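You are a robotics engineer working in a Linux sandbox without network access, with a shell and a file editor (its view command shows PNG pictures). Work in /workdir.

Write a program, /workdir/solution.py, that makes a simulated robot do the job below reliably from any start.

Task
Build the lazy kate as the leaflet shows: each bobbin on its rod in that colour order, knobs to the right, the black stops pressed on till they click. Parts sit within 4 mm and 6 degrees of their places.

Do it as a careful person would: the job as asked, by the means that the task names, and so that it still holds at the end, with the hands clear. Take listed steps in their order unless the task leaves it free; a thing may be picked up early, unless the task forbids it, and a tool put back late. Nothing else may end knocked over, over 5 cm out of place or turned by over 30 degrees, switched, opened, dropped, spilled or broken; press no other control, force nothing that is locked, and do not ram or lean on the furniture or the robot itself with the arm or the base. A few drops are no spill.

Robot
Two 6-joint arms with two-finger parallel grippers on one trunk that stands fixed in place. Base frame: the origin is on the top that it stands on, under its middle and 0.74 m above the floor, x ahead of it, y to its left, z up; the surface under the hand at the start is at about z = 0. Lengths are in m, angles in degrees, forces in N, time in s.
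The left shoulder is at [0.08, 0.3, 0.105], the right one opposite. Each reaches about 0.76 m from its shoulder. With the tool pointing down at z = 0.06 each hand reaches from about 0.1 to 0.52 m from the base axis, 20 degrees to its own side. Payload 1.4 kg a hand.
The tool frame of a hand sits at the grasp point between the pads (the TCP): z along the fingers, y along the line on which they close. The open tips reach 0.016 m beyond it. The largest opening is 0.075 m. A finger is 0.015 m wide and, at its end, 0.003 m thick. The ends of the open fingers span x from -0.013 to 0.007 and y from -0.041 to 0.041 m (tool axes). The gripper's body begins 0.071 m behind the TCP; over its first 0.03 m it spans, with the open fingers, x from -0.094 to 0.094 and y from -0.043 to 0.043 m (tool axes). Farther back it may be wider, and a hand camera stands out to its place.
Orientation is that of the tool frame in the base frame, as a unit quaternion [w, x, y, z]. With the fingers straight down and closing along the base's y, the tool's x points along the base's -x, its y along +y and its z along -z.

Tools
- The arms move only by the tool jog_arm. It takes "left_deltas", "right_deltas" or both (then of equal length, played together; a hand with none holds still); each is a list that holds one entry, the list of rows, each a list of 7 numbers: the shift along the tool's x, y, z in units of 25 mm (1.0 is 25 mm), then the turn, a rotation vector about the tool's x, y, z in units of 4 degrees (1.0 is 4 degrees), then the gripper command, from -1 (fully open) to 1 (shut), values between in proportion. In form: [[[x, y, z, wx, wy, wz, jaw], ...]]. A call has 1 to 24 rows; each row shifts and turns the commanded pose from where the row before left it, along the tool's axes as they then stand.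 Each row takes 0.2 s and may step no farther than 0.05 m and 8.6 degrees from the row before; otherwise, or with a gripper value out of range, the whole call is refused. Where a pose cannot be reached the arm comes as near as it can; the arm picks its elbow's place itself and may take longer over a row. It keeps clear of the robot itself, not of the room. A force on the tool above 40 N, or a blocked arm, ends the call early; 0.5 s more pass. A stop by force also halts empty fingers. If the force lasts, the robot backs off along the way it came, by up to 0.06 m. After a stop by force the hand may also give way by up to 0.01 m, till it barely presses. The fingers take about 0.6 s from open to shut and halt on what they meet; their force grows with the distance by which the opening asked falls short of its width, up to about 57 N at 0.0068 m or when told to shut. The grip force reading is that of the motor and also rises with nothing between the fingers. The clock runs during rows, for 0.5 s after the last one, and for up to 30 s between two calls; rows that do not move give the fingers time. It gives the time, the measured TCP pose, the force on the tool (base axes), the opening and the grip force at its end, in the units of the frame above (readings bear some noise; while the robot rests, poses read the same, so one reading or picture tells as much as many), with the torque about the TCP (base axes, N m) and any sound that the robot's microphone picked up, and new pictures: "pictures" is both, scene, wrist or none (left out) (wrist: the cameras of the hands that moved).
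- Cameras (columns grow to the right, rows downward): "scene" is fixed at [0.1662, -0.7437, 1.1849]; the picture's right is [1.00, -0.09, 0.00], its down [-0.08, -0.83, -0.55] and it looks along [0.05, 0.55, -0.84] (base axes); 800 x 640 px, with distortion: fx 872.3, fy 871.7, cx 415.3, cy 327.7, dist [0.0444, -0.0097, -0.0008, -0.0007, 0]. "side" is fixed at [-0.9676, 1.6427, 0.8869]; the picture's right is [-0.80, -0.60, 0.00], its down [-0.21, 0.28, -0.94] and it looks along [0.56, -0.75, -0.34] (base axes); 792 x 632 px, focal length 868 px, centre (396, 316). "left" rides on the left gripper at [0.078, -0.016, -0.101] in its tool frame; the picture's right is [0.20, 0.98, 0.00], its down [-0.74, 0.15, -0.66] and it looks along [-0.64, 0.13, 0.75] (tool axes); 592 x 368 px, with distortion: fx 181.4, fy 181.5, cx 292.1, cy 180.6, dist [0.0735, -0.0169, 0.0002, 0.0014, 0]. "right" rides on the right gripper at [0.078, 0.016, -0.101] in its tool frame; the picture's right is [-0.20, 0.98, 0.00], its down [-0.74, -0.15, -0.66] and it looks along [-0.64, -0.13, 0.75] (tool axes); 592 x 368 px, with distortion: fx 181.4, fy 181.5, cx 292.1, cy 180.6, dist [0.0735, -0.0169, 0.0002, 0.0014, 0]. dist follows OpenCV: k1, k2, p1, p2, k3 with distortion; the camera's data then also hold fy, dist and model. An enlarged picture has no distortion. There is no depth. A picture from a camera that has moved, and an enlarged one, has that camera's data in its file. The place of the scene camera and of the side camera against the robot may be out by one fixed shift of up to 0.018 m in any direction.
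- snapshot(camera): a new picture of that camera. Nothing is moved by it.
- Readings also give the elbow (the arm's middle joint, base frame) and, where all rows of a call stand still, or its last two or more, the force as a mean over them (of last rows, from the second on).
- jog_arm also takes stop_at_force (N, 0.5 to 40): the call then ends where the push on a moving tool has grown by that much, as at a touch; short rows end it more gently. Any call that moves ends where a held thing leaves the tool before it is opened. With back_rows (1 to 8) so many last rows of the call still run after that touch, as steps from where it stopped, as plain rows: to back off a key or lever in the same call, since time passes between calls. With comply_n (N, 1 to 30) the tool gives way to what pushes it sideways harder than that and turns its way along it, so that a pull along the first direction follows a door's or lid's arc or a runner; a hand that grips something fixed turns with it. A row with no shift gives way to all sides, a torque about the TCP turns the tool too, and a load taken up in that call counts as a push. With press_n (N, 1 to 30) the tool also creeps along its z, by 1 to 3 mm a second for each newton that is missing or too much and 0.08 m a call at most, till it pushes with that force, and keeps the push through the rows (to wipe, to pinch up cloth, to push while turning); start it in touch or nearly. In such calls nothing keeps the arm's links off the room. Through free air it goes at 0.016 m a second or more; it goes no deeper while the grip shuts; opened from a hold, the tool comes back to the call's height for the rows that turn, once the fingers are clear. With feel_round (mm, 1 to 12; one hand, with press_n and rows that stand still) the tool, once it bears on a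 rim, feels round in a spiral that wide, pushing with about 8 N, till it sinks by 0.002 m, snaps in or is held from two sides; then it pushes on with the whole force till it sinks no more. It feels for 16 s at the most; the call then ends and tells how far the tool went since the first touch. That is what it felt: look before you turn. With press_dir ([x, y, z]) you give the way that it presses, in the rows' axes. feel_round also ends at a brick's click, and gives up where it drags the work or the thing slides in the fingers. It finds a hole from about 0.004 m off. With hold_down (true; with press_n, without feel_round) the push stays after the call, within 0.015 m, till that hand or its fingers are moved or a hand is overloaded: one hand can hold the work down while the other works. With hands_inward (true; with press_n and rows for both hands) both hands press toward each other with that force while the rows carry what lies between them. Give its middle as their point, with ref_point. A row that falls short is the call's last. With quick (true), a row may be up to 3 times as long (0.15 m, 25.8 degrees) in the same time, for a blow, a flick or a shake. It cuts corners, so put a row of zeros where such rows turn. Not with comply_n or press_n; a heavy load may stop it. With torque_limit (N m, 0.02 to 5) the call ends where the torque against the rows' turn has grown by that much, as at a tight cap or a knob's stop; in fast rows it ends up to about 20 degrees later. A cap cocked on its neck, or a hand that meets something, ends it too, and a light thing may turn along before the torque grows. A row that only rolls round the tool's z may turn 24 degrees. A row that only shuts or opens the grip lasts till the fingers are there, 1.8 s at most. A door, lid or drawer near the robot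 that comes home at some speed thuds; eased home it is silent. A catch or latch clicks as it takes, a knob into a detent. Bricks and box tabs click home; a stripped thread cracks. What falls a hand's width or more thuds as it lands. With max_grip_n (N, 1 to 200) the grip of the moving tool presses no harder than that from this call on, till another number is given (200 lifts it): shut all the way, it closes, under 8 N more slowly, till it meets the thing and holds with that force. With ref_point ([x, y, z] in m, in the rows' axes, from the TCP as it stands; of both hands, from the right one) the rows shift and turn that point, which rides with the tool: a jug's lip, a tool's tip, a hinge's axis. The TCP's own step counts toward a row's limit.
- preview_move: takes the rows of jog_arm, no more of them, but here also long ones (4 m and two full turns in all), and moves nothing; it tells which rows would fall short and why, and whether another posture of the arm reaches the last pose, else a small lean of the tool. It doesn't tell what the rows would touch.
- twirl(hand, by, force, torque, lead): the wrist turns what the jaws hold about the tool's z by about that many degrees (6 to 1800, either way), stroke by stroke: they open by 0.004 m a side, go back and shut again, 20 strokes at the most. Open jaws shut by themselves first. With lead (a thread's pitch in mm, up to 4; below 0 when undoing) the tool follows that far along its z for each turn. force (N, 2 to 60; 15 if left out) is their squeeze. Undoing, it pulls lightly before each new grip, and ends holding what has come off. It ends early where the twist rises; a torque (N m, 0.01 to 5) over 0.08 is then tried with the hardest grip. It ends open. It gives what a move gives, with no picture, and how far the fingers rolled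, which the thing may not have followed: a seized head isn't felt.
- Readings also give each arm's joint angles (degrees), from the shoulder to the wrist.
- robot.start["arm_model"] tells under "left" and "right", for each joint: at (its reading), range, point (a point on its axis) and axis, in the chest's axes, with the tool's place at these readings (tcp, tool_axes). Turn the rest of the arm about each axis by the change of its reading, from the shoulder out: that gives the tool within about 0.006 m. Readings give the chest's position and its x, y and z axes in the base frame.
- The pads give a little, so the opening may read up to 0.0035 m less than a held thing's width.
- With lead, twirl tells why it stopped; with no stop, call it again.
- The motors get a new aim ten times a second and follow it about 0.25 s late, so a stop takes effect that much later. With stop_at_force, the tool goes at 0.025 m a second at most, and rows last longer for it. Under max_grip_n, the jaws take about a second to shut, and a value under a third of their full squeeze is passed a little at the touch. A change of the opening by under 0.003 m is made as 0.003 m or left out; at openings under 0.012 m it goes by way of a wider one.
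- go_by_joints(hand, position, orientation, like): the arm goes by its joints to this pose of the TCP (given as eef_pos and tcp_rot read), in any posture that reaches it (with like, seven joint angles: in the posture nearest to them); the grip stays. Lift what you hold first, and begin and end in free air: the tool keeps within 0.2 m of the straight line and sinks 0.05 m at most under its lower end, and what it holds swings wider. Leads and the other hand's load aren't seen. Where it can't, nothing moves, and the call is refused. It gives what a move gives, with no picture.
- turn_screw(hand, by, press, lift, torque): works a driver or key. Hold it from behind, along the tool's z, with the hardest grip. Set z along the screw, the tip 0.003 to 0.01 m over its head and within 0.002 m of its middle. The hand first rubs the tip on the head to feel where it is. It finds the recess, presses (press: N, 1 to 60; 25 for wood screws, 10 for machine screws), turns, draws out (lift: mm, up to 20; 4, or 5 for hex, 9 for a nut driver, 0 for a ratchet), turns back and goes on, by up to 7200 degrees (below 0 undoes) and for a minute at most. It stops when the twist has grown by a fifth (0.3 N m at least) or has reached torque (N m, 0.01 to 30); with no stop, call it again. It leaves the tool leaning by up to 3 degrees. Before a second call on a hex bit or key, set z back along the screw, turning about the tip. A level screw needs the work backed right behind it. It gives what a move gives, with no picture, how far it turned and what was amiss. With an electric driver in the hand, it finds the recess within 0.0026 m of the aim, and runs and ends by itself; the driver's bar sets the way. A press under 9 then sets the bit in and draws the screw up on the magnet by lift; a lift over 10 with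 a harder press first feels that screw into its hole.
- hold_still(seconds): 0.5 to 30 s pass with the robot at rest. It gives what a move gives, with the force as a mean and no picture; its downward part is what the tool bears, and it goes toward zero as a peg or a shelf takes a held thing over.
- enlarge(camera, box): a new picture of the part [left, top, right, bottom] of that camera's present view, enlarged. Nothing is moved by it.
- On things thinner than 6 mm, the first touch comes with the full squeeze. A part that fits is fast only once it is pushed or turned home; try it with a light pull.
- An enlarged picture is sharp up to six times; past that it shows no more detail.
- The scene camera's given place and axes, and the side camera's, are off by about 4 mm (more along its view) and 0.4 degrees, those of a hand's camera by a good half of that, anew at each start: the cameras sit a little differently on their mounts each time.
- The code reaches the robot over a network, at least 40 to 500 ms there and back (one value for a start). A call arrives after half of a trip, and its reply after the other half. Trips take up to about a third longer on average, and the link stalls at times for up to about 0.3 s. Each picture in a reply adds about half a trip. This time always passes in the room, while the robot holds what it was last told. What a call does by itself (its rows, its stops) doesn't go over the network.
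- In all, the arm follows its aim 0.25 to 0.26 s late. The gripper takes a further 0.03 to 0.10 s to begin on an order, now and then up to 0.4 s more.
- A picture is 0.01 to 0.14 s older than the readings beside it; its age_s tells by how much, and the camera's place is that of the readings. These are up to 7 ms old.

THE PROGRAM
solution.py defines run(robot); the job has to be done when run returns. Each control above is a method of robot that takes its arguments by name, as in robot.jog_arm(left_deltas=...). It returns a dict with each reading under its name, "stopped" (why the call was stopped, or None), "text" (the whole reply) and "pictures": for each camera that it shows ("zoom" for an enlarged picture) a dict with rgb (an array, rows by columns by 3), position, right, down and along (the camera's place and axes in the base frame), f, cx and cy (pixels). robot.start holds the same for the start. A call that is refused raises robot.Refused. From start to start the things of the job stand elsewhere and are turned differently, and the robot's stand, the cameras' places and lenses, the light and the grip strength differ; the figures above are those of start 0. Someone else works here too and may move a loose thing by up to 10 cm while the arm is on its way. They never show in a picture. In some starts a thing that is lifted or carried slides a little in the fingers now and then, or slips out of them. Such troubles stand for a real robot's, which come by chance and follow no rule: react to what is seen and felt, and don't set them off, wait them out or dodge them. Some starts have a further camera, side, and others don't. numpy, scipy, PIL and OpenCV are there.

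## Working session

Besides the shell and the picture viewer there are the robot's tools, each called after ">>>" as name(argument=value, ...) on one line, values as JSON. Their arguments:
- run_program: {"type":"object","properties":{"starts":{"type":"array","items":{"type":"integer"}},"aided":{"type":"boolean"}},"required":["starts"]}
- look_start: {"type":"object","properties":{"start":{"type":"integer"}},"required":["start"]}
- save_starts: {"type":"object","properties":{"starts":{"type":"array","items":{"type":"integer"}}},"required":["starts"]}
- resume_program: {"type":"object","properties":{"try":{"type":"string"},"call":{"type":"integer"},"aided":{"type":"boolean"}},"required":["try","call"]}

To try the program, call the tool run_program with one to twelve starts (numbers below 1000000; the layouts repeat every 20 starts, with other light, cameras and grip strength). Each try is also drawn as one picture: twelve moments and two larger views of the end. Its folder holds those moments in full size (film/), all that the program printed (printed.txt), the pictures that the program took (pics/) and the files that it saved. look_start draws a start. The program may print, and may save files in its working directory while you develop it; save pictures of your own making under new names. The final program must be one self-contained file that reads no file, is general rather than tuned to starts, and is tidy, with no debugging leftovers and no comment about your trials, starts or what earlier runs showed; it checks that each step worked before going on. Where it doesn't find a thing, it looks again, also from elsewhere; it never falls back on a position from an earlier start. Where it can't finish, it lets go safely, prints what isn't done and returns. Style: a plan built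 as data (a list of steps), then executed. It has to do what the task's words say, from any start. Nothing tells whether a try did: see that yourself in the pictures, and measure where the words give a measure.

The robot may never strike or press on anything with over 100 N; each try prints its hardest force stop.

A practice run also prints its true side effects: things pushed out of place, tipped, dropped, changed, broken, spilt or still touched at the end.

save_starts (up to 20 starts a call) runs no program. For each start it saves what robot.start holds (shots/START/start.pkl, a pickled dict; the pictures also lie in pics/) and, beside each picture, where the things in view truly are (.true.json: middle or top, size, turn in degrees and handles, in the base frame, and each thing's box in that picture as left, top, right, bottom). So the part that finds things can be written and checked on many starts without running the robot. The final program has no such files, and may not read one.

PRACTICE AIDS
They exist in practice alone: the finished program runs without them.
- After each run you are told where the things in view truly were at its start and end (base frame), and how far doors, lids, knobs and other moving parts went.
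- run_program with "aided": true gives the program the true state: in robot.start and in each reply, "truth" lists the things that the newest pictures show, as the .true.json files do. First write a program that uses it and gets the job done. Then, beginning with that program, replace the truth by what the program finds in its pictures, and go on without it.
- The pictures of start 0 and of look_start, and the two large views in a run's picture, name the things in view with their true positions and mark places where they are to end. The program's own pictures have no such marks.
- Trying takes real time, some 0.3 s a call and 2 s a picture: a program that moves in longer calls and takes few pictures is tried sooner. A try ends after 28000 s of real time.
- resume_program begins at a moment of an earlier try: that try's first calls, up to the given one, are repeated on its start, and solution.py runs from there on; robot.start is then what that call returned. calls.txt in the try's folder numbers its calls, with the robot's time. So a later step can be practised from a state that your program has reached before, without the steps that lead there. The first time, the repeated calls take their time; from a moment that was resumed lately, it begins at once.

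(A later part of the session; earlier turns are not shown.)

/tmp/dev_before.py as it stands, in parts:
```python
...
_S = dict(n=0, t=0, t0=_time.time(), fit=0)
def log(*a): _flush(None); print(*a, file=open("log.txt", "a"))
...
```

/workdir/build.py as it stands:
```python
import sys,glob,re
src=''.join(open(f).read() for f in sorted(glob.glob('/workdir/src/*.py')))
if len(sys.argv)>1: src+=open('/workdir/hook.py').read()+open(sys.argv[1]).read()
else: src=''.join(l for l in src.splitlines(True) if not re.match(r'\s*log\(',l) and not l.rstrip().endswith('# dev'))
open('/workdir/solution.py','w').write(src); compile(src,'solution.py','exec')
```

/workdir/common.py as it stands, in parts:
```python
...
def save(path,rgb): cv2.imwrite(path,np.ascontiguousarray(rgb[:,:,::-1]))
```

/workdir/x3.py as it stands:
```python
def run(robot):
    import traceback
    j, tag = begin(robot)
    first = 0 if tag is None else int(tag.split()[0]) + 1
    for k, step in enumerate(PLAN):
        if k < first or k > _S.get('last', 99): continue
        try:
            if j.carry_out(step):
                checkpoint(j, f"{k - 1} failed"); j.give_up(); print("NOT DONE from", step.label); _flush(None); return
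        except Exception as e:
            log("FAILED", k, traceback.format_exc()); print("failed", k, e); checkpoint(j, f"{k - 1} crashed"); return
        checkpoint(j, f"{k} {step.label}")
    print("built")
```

```bash
cd /workdir && cat src/h_handling.py; sed -n 488,562p solution.py
```

```text
# ---------------------------------------------------------------- handling the parts

# A hand takes a part, which has the pose `start`, by one of its kind's holds; `grasp` is the tool's pose on the part.
Take = namedtuple("Take", "rating hand hold grasp start")

SPOTS = [(SLOT_X, 0, BASE_TOP), (SLOT_X, 22, BASE_TOP), (0, 97, -BASE_TOP), (-30, -125, -BASE_TOP), (0, -165, -BASE_TOP),
         (0, 232, -BASE_TOP)]
SNUG, TIGHT = -14, -40  # the ratings of grasps at which the fingers just graze something, and have to nudge it aside
HEADINGS = [turn(Z, angle) for angle in sorted(range(-150, 181, 30), key=abs)]


class Handler(Watcher):
    def suit(self, hand, part, hold, poses, room, headroom=0, ignore=None):
        """The best way for the hand to have this hold on the part at these poses, of those that its turns allow."""
        best = Take(-np.inf, hand, hold, SAME, poses[0])
        roll = inv(poses[0]) @ level(poses[0]) if part.round else SAME
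        for symmetry in part.kind.turns:
            cost, grasp = min(np.linalg.norm(rotvec(symmetry)) / (20 * DEG), 4), roll @ symmetry @ hold.grasp
            if best.rating < 12 - cost and (poses[0] @ grasp)[2, 2] < -0.4:
                tools = [T @ grasp for T in poses] + [backed(poses[0] @ grasp, headroom)] * (headroom > 0)
                rating = self.rating(hand, tools, ignore or [part, *self.arms], hold.opening, room) - cost
                best = best._replace(rating=rating, grasp=grasp) if rating > best.rating else best
        return best

    def plan_grasp(self, hand, part, stations, start, least):
        """The take of the part at `start` that also suits the way into its seat, and its turn there; or None."""
        seats, plans = [self.base.T @ part.seat @ station for station in stations], []
        for order, hold in enumerate(part.kind.holds):
            take = self.suit(hand, part, hold, [start], 3, part.kind.headroom)
            if take.rating > least:
                leave = self.suit(hand, part, hold, seats, 2)
                plans.append((take.rating + leave.rating - min(order, 8), take, leave.grasp @ inv(take.grasp)))
                if take.rating + leave.rating > 22:
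                    break
        best = max(plans, key=lambda plan: plan[0], default=[-np.inf])
        return best[1:] if best[0] > -60 else None

    def take(self, part, take):
        """Shut the fingers on the part if a close look shows it about where it was supposed; tells whether they have it."""
        hand, supposed, headroom = take.hand, part.T, part.kind.headroom
        hand.asked_opening, hand.width = take.hold.opening, take.hold.width
        self.travel(hand, backed(supposed @ take.grasp, headroom))
        self.world.loosen(part, spread((1, 1, 0.3), (0.3, 0.3, 1)), pose(supposed[:3, 3]))
        self.look((hand.camera,), (hand.camera, part.corners(6), 4))
        self.refit(part, spread((6, 6, 0.5), (0.5, 0.5, 6)), pose(supposed[:3, 3]))
        if part.kind is BOARD:
            self.refit(part, spread((6, 0.5, 0.5), 0.3), guesses=[part.T @ shift(x) for x in range(-96, 97, 12)], toll=0.37)
        log("approach", part.name, self.support.counts[part], np.array(gap(part.T, supposed)))
        if np.any(np.greater(gap(part.T, supposed), (9, 7))):
            return False
        if self.support.overall(part) < 0.4:
            if part.parent is not hand.other:
                self.lose(part)
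            return False
        self.move({hand: [backed(part.T @ take.grasp, mm) for mm in (headroom, 8, 1)]}, 8)
        self.settle(hand, part.T @ take.grasp, 1.3, 1)
        self.grip(hand, 0)
        if not hand.grips():
            raise Setback(f"the fingers missed the {part.name}")
        if not part.lodged():
            part.lay = inv(self.tray.T) @ part.T
        self.world.hand_over(part, hand)
        doubt = spread(0.8, 1.2 + 0.7 * abs(take.hold.tilt) * part.kind.axis)
        self.world.loosen(part, doubt, pose(hand.T[:3, 3], part.T[:3, :3]))
        hand.held, part.grasp, part.astray = part, take.grasp, False
        return True

    def grasp(self, hand, part, stations):
        """Find the part, get it to lie as the hand needs it, and shut the fingers on it."""
        for _ in range(6):
            if part.lost():
                self.seek(part)
                self.park(hand.other)
            in_order = part.lodged() or gap(part.T, self.tray.T @ part.cradle)[0] < 15
            plan = self.plan_grasp(hand, part, stations, part.T, -75 if in_order else SNUG)
            if not plan:
                self.rearrange(hand, part, stations)
                self.park(hand.other)
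            elif self.take(part, plan[0]):
                part.placing = plan[1]
                return
        raise Setback(f"the {part.name} can't be taken up")

    def lift(self, hand):
        self.move({hand: [hand.feasible(shift(z=26) @ hand.T, 1)]}, 7)
        self.look((hand.camera, hand.held.corners(12), 3), (self.scene, hand.held.corners(12), 6))

    def fetch(self, hand, part, stations):
        """Get the part well into the fingers and off its place; one that has slid far in them is taken anew."""
        if hand.held is part and part.round and part.askew():
            self.put_back(hand)
        if hand.held is part:
            return
        self.grasp(hand, part, stations)
        self.lift(hand)
        if not part.round and part.askew():
            self.put_back(hand)
            raise Setback(f"the {part.name} slid in the fingers")

    def handing(self, part, giving, hold):
        """A take by this hold out of the giving hand, with both hands leaning alike over the base; or None."""
        giver, taker = giving.hand, giving.hand.other
        giver.asked_opening, taker.asked_opening = giving.hold.width, hold.opening
        for grasp in (symmetry @ hold.grasp for symmetry in part.kind.turns):
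            a, b = giving.grasp[:3, 2], grasp[:3, 2]
            fingers = apply(grasp, gripper_shape(hold.opening).skin)
            if abs(a @ b) > 0.7 or gripper_shape(giving.hold.width).distance(fingers, giving.grasp, 9 * MM) < 8 * MM:
                continue
            up, left = -unit(a + b), giver.side * unit(b - a)
            between = pose((giving.grasp[:3, 3] + grasp[:3, 3]) / 2, np.c_[np.cross(left, up), left, up])
            for lean, yaw in product((15, 0, 30), (0, -25, 25)):
                start = self.base.T @ shift(-20, 0, 150) @ turn(Y, -lean) @ turn(Z, yaw) @ inv(between)
                tools = start @ giving.grasp, start @ grasp
                if self.rating(giver, tools[:1], [part, *self.arms], giving.hold.width, 15) > 8 and self.leeway(part, start) > 20:
                    way = [tools[1], backed(tools[1], part.kind.headroom)]
                    rating = self.rating(taker, way, [part, *self.arms], hold.opening, 15)
                    with giver.supposed_at(tools[0]), taker.supposed_at(tools[1]):
                        if rating > 8 and self.elbow_room() > 15:
                            return Take(rating, taker, hold, grasp, start)
        return None

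    def options(self, holds):
        return [(hand, hold) for hand, hold in product(self.hands, holds) if not hand.held]

    def takes(self, part, start, options, least):
        """The takes of the part at a pose by these hands and holds that are good enough, best first."""
        takes = (self.suit(hand, part, hold, [start], 3, part.kind.headroom) for hand, hold in options)
        takes = [take for take in takes if take.rating > least]
        return sorted(takes, key=lambda take: (abs(take.hold.tilt) / 2 - take.rating) // 7)

    def carries(self, part, start, least, tried):
        """The untried ways to get the part from a pose into a hand: by one take, and then by two."""
        options = self.options(part.kind.odd_holds)
        takes = self.takes(part, start, [option for option in options if option not in tried], least)
        for take in takes:
            tried.add((take.hand, take.hold))
            yield [take]
        for giving, (hand, hold) in product(takes, options):
            if hand is not giving.hand and (hand, hold) not in tried and (take := self.handing(part, giving, hold)):
                tried.add((hand, hold))
                yield [giving, take]

    def rests(self, part):
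        """The poses in which a part may be set down: in a cradle of its kind, or on a free spot away from a busy hand."""
        cradles = [self.tray.T @ other.cradle for other in self.parts.values() if part.round and other.kind is part.kind]
        spots = [spot for spot in SPOTS if all(hand.side * spot[1] < -50 for hand in self.hands if hand.held)]
        poses = [self.base.T @ part.resting(np.array(spot) * MM, heading @ attitude)
                 for heading, attitude, spot in product(HEADINGS, part.kind.rests, spots)]
        return ([T for T in cradles if self.leeway(part, T, self.tray) > 6]
                + [T for T in poses if self.leeway(part, shift(z=6) @ T) > 5.5])

    def plan_move(self, worker, part, stations):
        """The takes and the rest of a move after which the part lies as the worker needs it, or else more handily."""
        def reaches(take, rest):
            return self.suit(take.hand, part, take.hold, [shift(z=abs(take.hold.tilt)) @ rest], 3, part.kind.headroom).rating > 0

        @cache
        def serves(index):
            return self.plan_grasp(worker, part, stations, rests[index], 0) is not None

        def goal(take):
            return next((rest for index, rest in enumerate(rests) if serves(index) and reaches(take, rest)), None)

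        rests, carries, tried = self.rests(part), [], set()
        for takes in self.carries(part, part.T, SNUG, tried):
            carries.append(takes)
            if (rest := goal(takes[-1])) is not None:
                return takes, rest
        for rest in rests:
            takes = next((takes for takes in carries if reaches(takes[-1], rest)), None)
            if takes and any(goal(onward[-1]) is not None for onward in self.carries(part, rest, 0, tried)):
                return takes, rest
        for take in self.takes(part, part.T, self.options([*part.kind.odd_holds, *part.kind.last_holds]), TIGHT):
            if (rest := next((rest for rest in rests if reaches(take, rest)), None)) is not None:
                return [take], rest
        self.lose(part)
        raise Unreachable(f"the {part.name} lies where the fingers can't get at it")

    def rearrange(self, worker, part, stations):
        """Move a part that lies amiss to a free place, by way of the other hand if one hand can't turn it far enough."""
        (first, *handings), rest = self.plan_move(worker, part, stations)
        log("WAY", [(t.hand.name, [*part.kind.odd_holds, *part.kind.last_holds].index(t.hold), t.hold.width, t.hold.tilt, round(t.rating)) for t in (first, *handings)], tw(inv(self.base.T) @ rest))
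        self.park(first.hand.other, part.middle())
        if not self.take(part, first):
            return
        try:
            self.lift(first.hand)
            for second in handings:
                self.travel(first.hand, second.start @ first.grasp)
                self.look(*((hand.camera,) for hand in self.hands))
                if not self.take(part, second):
                    raise Setback(f"the {part.name} couldn't be handed over")
                part.lay = inv(self.tray.T) @ rest
                self.withdraw(first.hand)
                self.look((second.hand.camera, part.corners(12), 3), (first.hand.camera,))
                self.park(first.hand)
            part.lay = inv(self.tray.T) @ rest
            self.put_back(part.parent)
        finally:
            part.astray = True

    def put_back(self, hand):
        """Set the held part down where it is to lie, feeling for what is below it."""
        part = hand.held
        poses = [self.tray.T @ part.lay @ symmetry @ inv(part.local) for symmetry in part.kind.turns]
        goal = hand.feasible(max(poses, key=lambda T: self.rating(hand, [shift(z=8) @ T, shift(z=30) @ T])
                                 - gap(T, hand.T)[1] / 20), 2)
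        if gap(hand.T, goal)[0] > 30:
            self.travel(hand, hand.feasible(shift(z=26) @ goal, 1))
        for aside in (0, 1.5, -1.5):
            above = hand.feasible(shift(z=15) @ goal @ shift(y=aside), 1)
            self.move({hand: [above]}, 5)
            self.settle(hand, above, 1, 1.5)
            self.lower(hand, 30)
            log("set down", part.name, tw(inv(self.tray.T @ part.lay) @ part.T), (hand.T[2, 3] - goal[2, 3]) / MM)
            if hand.T[2, 3] < goal[2, 3] + 6 * MM:
                break
        self.withdraw(hand)
        self.world.put(part, self.tray, part.lay, spread((1.5, 3, 0.5), (1, 0.1, 4)))

    def release(self, hand, deviation):
        """Leave the held part to the base."""
        self.world.hand_over(hand.held, self.base)
        self.world.loosen(hand.held, deviation)
        self.withdraw(hand)

    def withdraw(self, hand):
        """Open the fingers and draw them off the part."""
        part, hand.held = hand.held, None
        if part.parent is hand:
            self.world.hand_over(part, self.tray)
        away = backed(hand.T, part.kind.headroom)
        self.grip(hand, hand.width + 12)
        self.move({hand: [hand.feasible(away, 1)]}, 10)

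    def holding(self, part, offset=np.eye(4)):
        """The pose of the hand at which the part that it holds is offset so from its seat."""
        return self.base.T @ part.seat @ offset @ part.placing @ inv(part.local)

    def line_up(self, part, offset, shots, point=np.eye(4), mm=0.9, degrees=0.6):
        """Look and correct till a point of the held part is where it belongs at this offset from its seat."""
        def miss():
            return np.array(gap(part.T @ point, self.holding(part, offset) @ part.local @ point))

        hand = part.parent
        for attempt in range(4):
            self.world.loosen(part, spread(0.15, 0.15))
            self.look(*shots())
            seen = miss()
            if part.round and part.askew() and seen[0] > 8:
                raise Setback(f"the {part.name} has slid in the fingers")
            self.settle(hand, self.holding(part, offset), mm, degrees, part.local @ point)
            log("line up", part.name, seen, miss(), self.support.counts[part])
            if np.all(seen < (4, 2.5)) and np.all(miss() < (1.5 * mm + 0.3 * attempt, 2 * degrees + 0.3 * attempt)):
                return
        raise Setback(f"the {part.name} couldn't be lined up")

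    def bear_down(self, part, newtons):
        """Press the held part onto its seat, and ease off."""
        hand = part.parent
        self.move({hand: [hand.pushing(self.holding(part), -newtons * Z, part.T[:3, 3])] * 3}, 4)
        self.move({hand: [hand.T]}, 6)

    def recover(self):
        """After a setback: give up as lost what has left the fingers away from its seat; set down what lies amiss in them."""
        for hand in self.hands:
            part = hand.held
            if part and not hand.grips():
                hand.held = None
                log("LOST", part.name, hand.T[:3, 3] / MM, part.lodged())
                self.world.hand_over(part, self.base)
                self.world.loosen(part, spread(2, 2))
                if not part.lodged():
                    self.lose(part)
                self.grip(hand, hand.width + 14)
            elif part and part.astray and not part.lodged():
                self.put_back(hand)
            elif not part and hand.asked_opening == 0:
                self.grip(hand, hand.opening + 14)

    def let_go(self):
        """Leave each held part in its seat, or else where it was picked up, or else on what is below it."""
        for hand in self.hands:
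            with suppress(*self.troubles):
                self.recover()
                if hand.held and not hand.held.lodged():
                    self.put_back(hand)
            with suppress(*self.troubles):
                if hand.held:
                    self.lower(hand, 0 if hand.held.lodged() else 200)
                    self.release(hand, spread(2, 2))
class Marks:
    """Points on the edges that a view should show, with the step of tone to expect across each."""

    def __init__(self, world, view, things, spacing, reach):
        self.view, self.things = view, things
        camera = view.camera.T
        rows = []
        for index, thing in enumerate(things):
            T = inv(camera) @ thing.T
            outline = thing.shape.outline(inv(T)[:3, 3])
            points = apply(T, outline[:, :3])
            uv = view.pixels(points)
            seen = (points[:, 2] > 0.015) & view.inside(uv, 3)
            outline, points, uv = outline[seen], points[seen], uv[seen]
            along, hollow, vague = (view.pixels(points + outline[:, k:k + 3] @ T[:3, :3].T) - uv for k in (3, 6, 9))
            travelled = np.cumsum(np.linalg.norm(along, axis=1)) // spacing
            pick = np.flatnonzero(np.diff(travelled, prepend=0))
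            normal = unit(along)[:, ::-1] * [1, -1]
            rows.append(np.c_[np.full(len(uv), index), outline[:, :3], points, uv, normal,
                              np.sign(np.sum(hollow * normal, 1)), np.sum(vague * normal, 1)][pick])
        rows = np.vstack(rows)
        points, normal = rows[:, 4:7], rows[:, 9:11]
        aside = np.c_[normal, np.zeros(len(rows))] * points[:, 2:] * reach / view.focus[0]
        rays = unit(np.vstack([points, points + aside, points - aside])) @ camera[:3, :3].T
        core, look, owner, screened = (a.reshape(3, len(rows), *a.shape[1:]) for a in world.cast(camera[:3, 3], rays))
        own = np.array([world.nodes.index(t) for t in things])[rows[:, 0].astype(int)]
        for side, sign in ((1, 1), (2, -1)):
            look[side, (rows[:, 11] == sign) & (owner[side] == own), 0] -= 0.75
        distance = np.linalg.norm(points, axis=1)
        keep = (core[0] > distance - 0.1 * MM) & np.all(screened > distance, 0)
        expected = (look[1] - look[2])[keep]
        self.known = ~np.isnan(expected[:, 0])
        self.expected = np.nan_to_num(expected)
        self.owner, self.local = rows[keep, 0].astype(int), rows[keep, 1:4]
        self.normal, self.vague = normal[keep], rows[keep, 12]

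    def __len__(self):
        return len(self.owner)

    def linearise(self, world):
        """The marks' pixels, and how they move with the world's unknowns."""
        to_camera = inv(self.view.camera.T)
        own_motion = world.motion(self.view.camera)
        uv, jacobian = np.zeros((len(self), 2)), np.zeros((len(self), 2, world.count))
        for index, thing in enumerate(self.things):
            mine = self.owner == index
            points = apply(to_camera @ thing.T, self.local[mine])
            uv[mine] = self.view.pixels(points)
            by_shift = np.stack([self.view.pixels(points + 1e-5 * axis) - uv[mine] for axis in (X, Y, Z)], -1) / 1e-5
            by_twist = np.concatenate([by_shift, np.cross(points[:, None], by_shift)], -1)
            jacobian[mine] = by_twist @ (adjoint(to_camera) @ (world.motion(thing) - own_motion))
        return uv, jacobian

    def odds(self, uv, reach, image=None):
        """Edge odds with the marks at these pixels (marks by trials by 2)."""
        aside = reach * self.normal[:, None]
        step = tone(self.view.colours(uv + aside, image)) - tone(self.view.colours(uv - aside, image))
        return np.where(self.view.inside(uv, 1), edge_odds(step, self.expected[:, None], self.known[:, None]), -0.5)

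    def candidates(self, uv, span, count=4):
        """The clearest edges along each mark's normal: their offsets in pixels and their odds."""
        offsets = np.arange(-span - 2.5, span + 2.6, 0.5)
        track = uv[:, None] + offsets[:, None] * self.normal[:, None]
        tangent = (self.normal[:, ::-1] * [-1, 1])[:, None]
        profile = sum(self.view.colours(track + k * tangent) for k in (-1.5, 0, 1.5)) / 3
        slope = np.linalg.norm(profile[:, 6:-2] - profile[:, 2:-6], axis=-1)
        tones = tone(profile)
        odds = edge_odds(tones[:, 8:] - tones[:, :-8], self.expected[:, None], self.known[:, None])[:, 1:-1]
        before, here, after = slope[:, :-2], slope[:, 1:-1], slope[:, 2:]
        odds[(here <= before) | (here < after) | (here < 4) | ~self.view.inside(track[:, 5:-5], 2)] = -np.inf
        best = np.argsort(-odds, 1)[:, :count]
        place = offsets[5:-5] + 0.25 * (before - after) / np.minimum(before - 2 * here + after, -1e-6)
        return np.take_along_axis(place, best, 1), np.take_along_axis(odds, best, 1)
```

```bash
cd /workdir && cat > x9.py <<'EOF'
_svd = np.linalg.svd
def _svd_kept(a, *args, **kw):
    try:
        return _svd(a, *args, **kw)
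    except np.linalg.LinAlgError:
        np.save(f"svd_{_S['n']}.npy", a); log("SVD FAILED", a.shape, "finite", np.isfinite(a).all(), np.abs(a).max()); raise
np.linalg.svd = _svd_kept
EOF
cat x3.py >> x9.py; python3 build.py x9.py && echo ok
```

```text
ok
```

>>> run_program(starts=[182,183,172,174], aided=false)

```text
start 182: the program ran to its end; ended at 586 s after 422 calls; force stops 0; side effects: none; picture: runs/032_start182/film.png
truly, at the start (base frame, m): kate side board middle [0.317, 0.34, 0.039], turned -90.0 degrees; kate side board middle [0.317, 0.4, 0.039], turned -90.0 degrees; red plying bobbin middle [0.411, 0.17, 0.035], turned 0.0 degrees; bobbin rod middle [0.242, -0.308, 0.027], turned -178.0 degrees; yellow plying bobbin middle [0.231, 0.17, 0.035], turned 0.0 degrees; bobbin rod middle [0.317, -0.308, 0.027], turned -178.0 degrees; teal plying bobbin middle [0.321, 0.17, 0.035], turned 0.0 degrees; bobbin rod middle [0.392, -0.308, 0.027], turned -178.0 degrees; yarn guide post middle [0.407, 0.27, 0.054], turned -90.0 degrees; rod stop middle [0.219, 0.27, 0.019], turned 0.0 degrees; rod stop middle [0.274, 0.27, 0.019], turned 0.0 degrees; rod stop middle [0.329, 0.27, 0.019], turned 0.0 degrees; cream napkin middle [0.327, -0.542, 0.022], its own corners [[0.408, -0.472, 0.001], [0.369, -0.593, 0.001], [0.342, -0.657, 0.001], [0.297, -0.487, 0.045]], 24% lying open; yellow t-shirt middle [0.286, 0.58, 0.032], its own corners (two of the hem, then the upper outer ends) [[0.29, 0.501, 0.001], [0.282, 0.573, 0.001], [0.384, 0.629, 0.001], [0.209, 0.525, 0.001]], the middle of its top edge [0.308, 0.664, 0.005], 20% lying open; lazy kate base middle [0.315, 0.005, 0.018], turned -90.0 degrees; lazy kate kit board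 middle [0.317, 0.005, 0.014], turned -90.0 degrees
truly, at the end (base frame, m): kate side board middle [0.327, -0.046, 0.047], turned -90.0 degrees; kate side board middle [0.327, 0.056, 0.047], turned -90.0 degrees; red plying bobbin middle [0.259, 0.007, 0.057], turned 0.0 degrees; bobbin rod middle [0.395, -0.001, 0.059], turned -180.0 degrees; yellow plying bobbin middle [0.327, 0.007, 0.057], turned 0.0 degrees; bobbin rod middle [0.327, 0.001, 0.059], turned -180.0 degrees; teal plying bobbin middle [0.395, 0.005, 0.057], turned 0.0 degrees; bobbin rod middle [0.259, 0.001, 0.059], turned 180.0 degrees; yarn guide post middle [0.208, 0.006, 0.056], turned -90.0 degrees; rod stop middle [0.259, 0.075, 0.059], turned 0.0 degrees; rod stop middle [0.326, 0.075, 0.059], turned 0.0 degrees; rod stop middle [0.394, 0.073, 0.059], turned 0.0 degrees; lazy kate base middle [0.315, 0.005, 0.018], turned -90.0 degrees; lazy kate kit board middle [0.317, 0.005, 0.014], turned -90.0 degrees; cream napkin middle [0.327, -0.542, 0.022], its own corners [[0.408, -0.472, 0.001], [0.369, -0.593, 0.001], [0.342, -0.657, 0.001], [0.297, -0.487, 0.045]], 24% lying open; lazy kate leaflet middle [0.616, -0.02, 0.133], turned -91.0 degrees
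built

start 183: the program ran to its end; ended at 679 s after 495 calls; force stops 0; side effects: none; picture: runs/032_start183/film.png
truly, at the start (base frame, m): kate side board middle [0.267, 0.29, 0.039], turned -90.0 degrees; kate side board middle [0.267, 0.35, 0.039], turned -90.0 degrees; red plying bobbin middle [0.361, 0.12, 0.035], turned 0.0 degrees; bobbin rod middle [0.192, -0.358, 0.027], turned -178.0 degrees; yellow plying bobbin middle [0.181, 0.12, 0.035], turned 0.0 degrees; bobbin rod middle [0.267, -0.358, 0.027], turned -178.0 degrees; teal plying bobbin middle [0.271, 0.12, 0.035], turned 0.0 degrees; bobbin rod middle [0.342, -0.358, 0.027], turned -178.0 degrees; yarn guide post middle [0.357, 0.22, 0.054], turned -90.0 degrees; rod stop middle [0.169, 0.22, 0.019], turned 0.0 degrees; rod stop middle [0.224, 0.22, 0.019], turned 0.0 degrees; rod stop middle [0.279, 0.22, 0.019], turned 0.0 degrees; lazy kate leaflet middle [0.545, -0.043, 0.133], turned -94.0 degrees; yellow t-shirt middle [0.236, 0.53, 0.032], its own corners (two of the hem, then the upper outer ends) [[0.24, 0.451, 0.001], [0.232, 0.523, 0.001], [0.334, 0.579, 0.001], [0.159, 0.475, 0.001]], the middle of its top edge [0.258, 0.614, 0.005], 20% lying open; lazy kate base middle [0.265, -0.045, 0.018], turned -90.0 degrees; lazy kate kit board middle [0.267, -0.045, 0.014], turned -90.0 degrees
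truly, at the end (base frame, m): kate side board middle [0.276, -0.095, 0.047], turned -90.0 degrees; kate side board middle [0.276, 0.006, 0.047], turned -90.0 degrees; red plying bobbin middle [0.207, -0.043, 0.057], turned 0.0 degrees; bobbin rod middle [0.343, -0.049, 0.059], turned -180.0 degrees; yellow plying bobbin middle [0.276, -0.044, 0.057], turned 0.0 degrees; bobbin rod middle [0.276, -0.049, 0.059], turned 180.0 degrees; teal plying bobbin middle [0.343, -0.043, 0.057], turned 0.0 degrees; bobbin rod middle [0.207, -0.049, 0.059], turned 180.0 degrees; yarn guide post middle [0.157, -0.044, 0.056], turned -87.0 degrees; rod stop middle [0.208, 0.025, 0.059], turned 0.0 degrees; rod stop middle [0.276, 0.025, 0.059], turned 0.0 degrees; rod stop middle [0.343, 0.025, 0.059], turned 0.0 degrees; lazy kate base middle [0.264, -0.045, 0.018], turned -90.0 degrees; lazy kate kit board middle [0.267, -0.045, 0.014], turned -90.0 degrees; cream napkin middle [0.277, -0.592, 0.022], its own corners [[0.358, -0.522, 0.001], [0.319, -0.643, 0.001], [0.292, -0.707, 0.001], [0.247, -0.537, 0.045]], 24% lying open; lazy kate leaflet middle [0.545, -0.043, 0.133], turned -94.0 degrees
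plant the guide post: the post isn't seen in its place
built

start 172: the program ran to its end; ended at 594 s after 438 calls; force stops 0; side effects: none; picture: runs/032_start172/film.png
truly, at the start (base frame, m): kate side board middle [0.317, 0.34, 0.039], turned -90.0 degrees; kate side board middle [0.317, 0.4, 0.039], turned -90.0 degrees; red plying bobbin middle [0.411, 0.17, 0.035], turned 0.0 degrees; bobbin rod middle [0.242, -0.308, 0.027], turned -178.0 degrees; yellow plying bobbin middle [0.231, 0.17, 0.035], turned 0.0 degrees; bobbin rod middle [0.317, -0.308, 0.027], turned -178.0 degrees; teal plying bobbin middle [0.321, 0.17, 0.035], turned 0.0 degrees; bobbin rod middle [0.392, -0.308, 0.027], turned -178.0 degrees; yarn guide post middle [0.407, 0.27, 0.054], turned -90.0 degrees; rod stop middle [0.219, 0.27, 0.019], turned 0.0 degrees; rod stop middle [0.274, 0.27, 0.019], turned 0.0 degrees; rod stop middle [0.329, 0.27, 0.019], turned 0.0 degrees; cream napkin middle [0.327, -0.542, 0.022], its own corners [[0.408, -0.472, 0.001], [0.369, -0.593, 0.001], [0.342, -0.657, 0.001], [0.297, -0.487, 0.045]], 24% lying open; lazy kate leaflet middle [0.582, -0.036, 0.133], turned -88.0 degrees; yellow t-shirt middle [0.286, 0.58, 0.032], its own corners (two of the hem, then the upper outer ends) [[0.29, 0.501, 0.001], [0.282, 0.573, 0.001], [0.384, 0.629, 0.001], [0.209, 0.525, 0.001]], the middle of its top edge [0.308, 0.664, 0.005], 20% lying open; lazy kate base middle [0.315, 0.005, 0.018], turned -90.0 degrees
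truly, at the end (base frame, m): kate side board middle [0.326, -0.045, 0.047], turned -90.0 degrees; kate side board middle [0.326, 0.057, 0.047], turned -90.0 degrees; red plying bobbin middle [0.258, 0.007, 0.057], turned 0.0 degrees; bobbin rod middle [0.395, 0.001, 0.059], turned -180.0 degrees; yellow plying bobbin middle [0.327, 0.006, 0.057], turned 0.0 degrees; bobbin rod middle [0.327, 0.001, 0.059], turned 180.0 degrees; teal plying bobbin middle [0.394, 0.006, 0.057], turned 0.0 degrees; bobbin rod middle [0.258, 0.001, 0.059], turned 180.0 degrees; yarn guide post middle [0.208, 0.006, 0.056], turned -90.0 degrees; rod stop middle [0.258, 0.075, 0.059], turned 0.0 degrees; rod stop middle [0.327, 0.075, 0.059], turned 0.0 degrees; rod stop middle [0.395, 0.075, 0.059], turned 0.0 degrees; lazy kate base middle [0.315, 0.006, 0.018], turned -90.0 degrees; lazy kate kit board middle [0.317, 0.005, 0.014], turned -90.0 degrees; lazy kate leaflet middle [0.582, -0.036, 0.133], turned -88.0 degrees; cream napkin middle [0.327, -0.542, 0.022], its own corners [[0.408, -0.472, 0.001], [0.369, -0.593, 0.001], [0.342, -0.657, 0.001], [0.297, -0.487, 0.045]], 24% lying open
built

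start 174: the program ran to its end; ended at 707 s after 523 calls; force stops 0; side effects: none; picture: runs/032_start174/film.png
truly, at the start (base frame, m): kate side board middle [0.317, 0.24, 0.039], turned -90.0 degrees; kate side board middle [0.317, 0.3, 0.039], turned -90.0 degrees; red plying bobbin middle [0.411, 0.07, 0.035], turned 0.0 degrees; bobbin rod middle [0.242, -0.408, 0.027], turned -178.0 degrees; yellow plying bobbin middle [0.231, 0.07, 0.035], turned 0.0 degrees; bobbin rod middle [0.317, -0.408, 0.027], turned -178.0 degrees; teal plying bobbin middle [0.321, 0.07, 0.035], turned 0.0 degrees; bobbin rod middle [0.392, -0.408, 0.027], turned -178.0 degrees; yarn guide post middle [0.407, 0.17, 0.054], turned -90.0 degrees; rod stop middle [0.219, 0.17, 0.019], turned 0.0 degrees; rod stop middle [0.274, 0.17, 0.019], turned 0.0 degrees; rod stop middle [0.329, 0.17, 0.019], turned 0.0 degrees; yellow t-shirt middle [0.286, 0.48, 0.032], its own corners (two of the hem, then the upper outer ends) [[0.29, 0.401, 0.001], [0.282, 0.473, 0.001], [0.384, 0.529, 0.001], [0.209, 0.425, 0.001]], the middle of its top edge [0.308, 0.564, 0.005], 20% lying open; lazy kate leaflet middle [0.581, -0.136, 0.133], turned -89.0 degrees; lazy kate base middle [0.315, -0.095, 0.018], turned -90.0 degrees; lazy kate kit board middle [0.317, -0.095, 0.014], turned -90.0 degrees
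truly, at the end (base frame, m): kate side board middle [0.326, -0.145, 0.047], turned -90.0 degrees; kate side board middle [0.327, -0.044, 0.047], turned -90.0 degrees; red plying bobbin middle [0.258, -0.094, 0.057], turned -1.0 degrees; bobbin rod middle [0.394, -0.1, 0.059], turned 180.0 degrees; yellow plying bobbin middle [0.326, -0.095, 0.057], turned -1.0 degrees; bobbin rod middle [0.326, -0.101, 0.059], turned 179.0 degrees; teal plying bobbin middle [0.394, -0.094, 0.057], turned 0.0 degrees; bobbin rod middle [0.258, -0.1, 0.059], turned 179.0 degrees; yarn guide post middle [0.208, -0.094, 0.056], turned -83.0 degrees; rod stop middle [0.259, -0.026, 0.059], turned -1.0 degrees; rod stop middle [0.327, -0.027, 0.059], turned -1.0 degrees; rod stop middle [0.395, -0.026, 0.059], turned 0.0 degrees; lazy kate base middle [0.315, -0.094, 0.018], turned -90.0 degrees; lazy kate kit board middle [0.317, -0.095, 0.014], turned -90.0 degrees; lazy kate leaflet middle [0.581, -0.136, 0.133], turned -89.0 degrees; cream napkin middle [0.327, -0.642, 0.022], its own corners [[0.408, -0.572, 0.001], [0.369, -0.693, 0.001], [0.342, -0.757, 0.001], [0.297, -0.587, 0.045]], 24% lying open
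push the far rod home: the far rod isn't seen in its place
plant the guide post: the post isn't seen in its place
built
```

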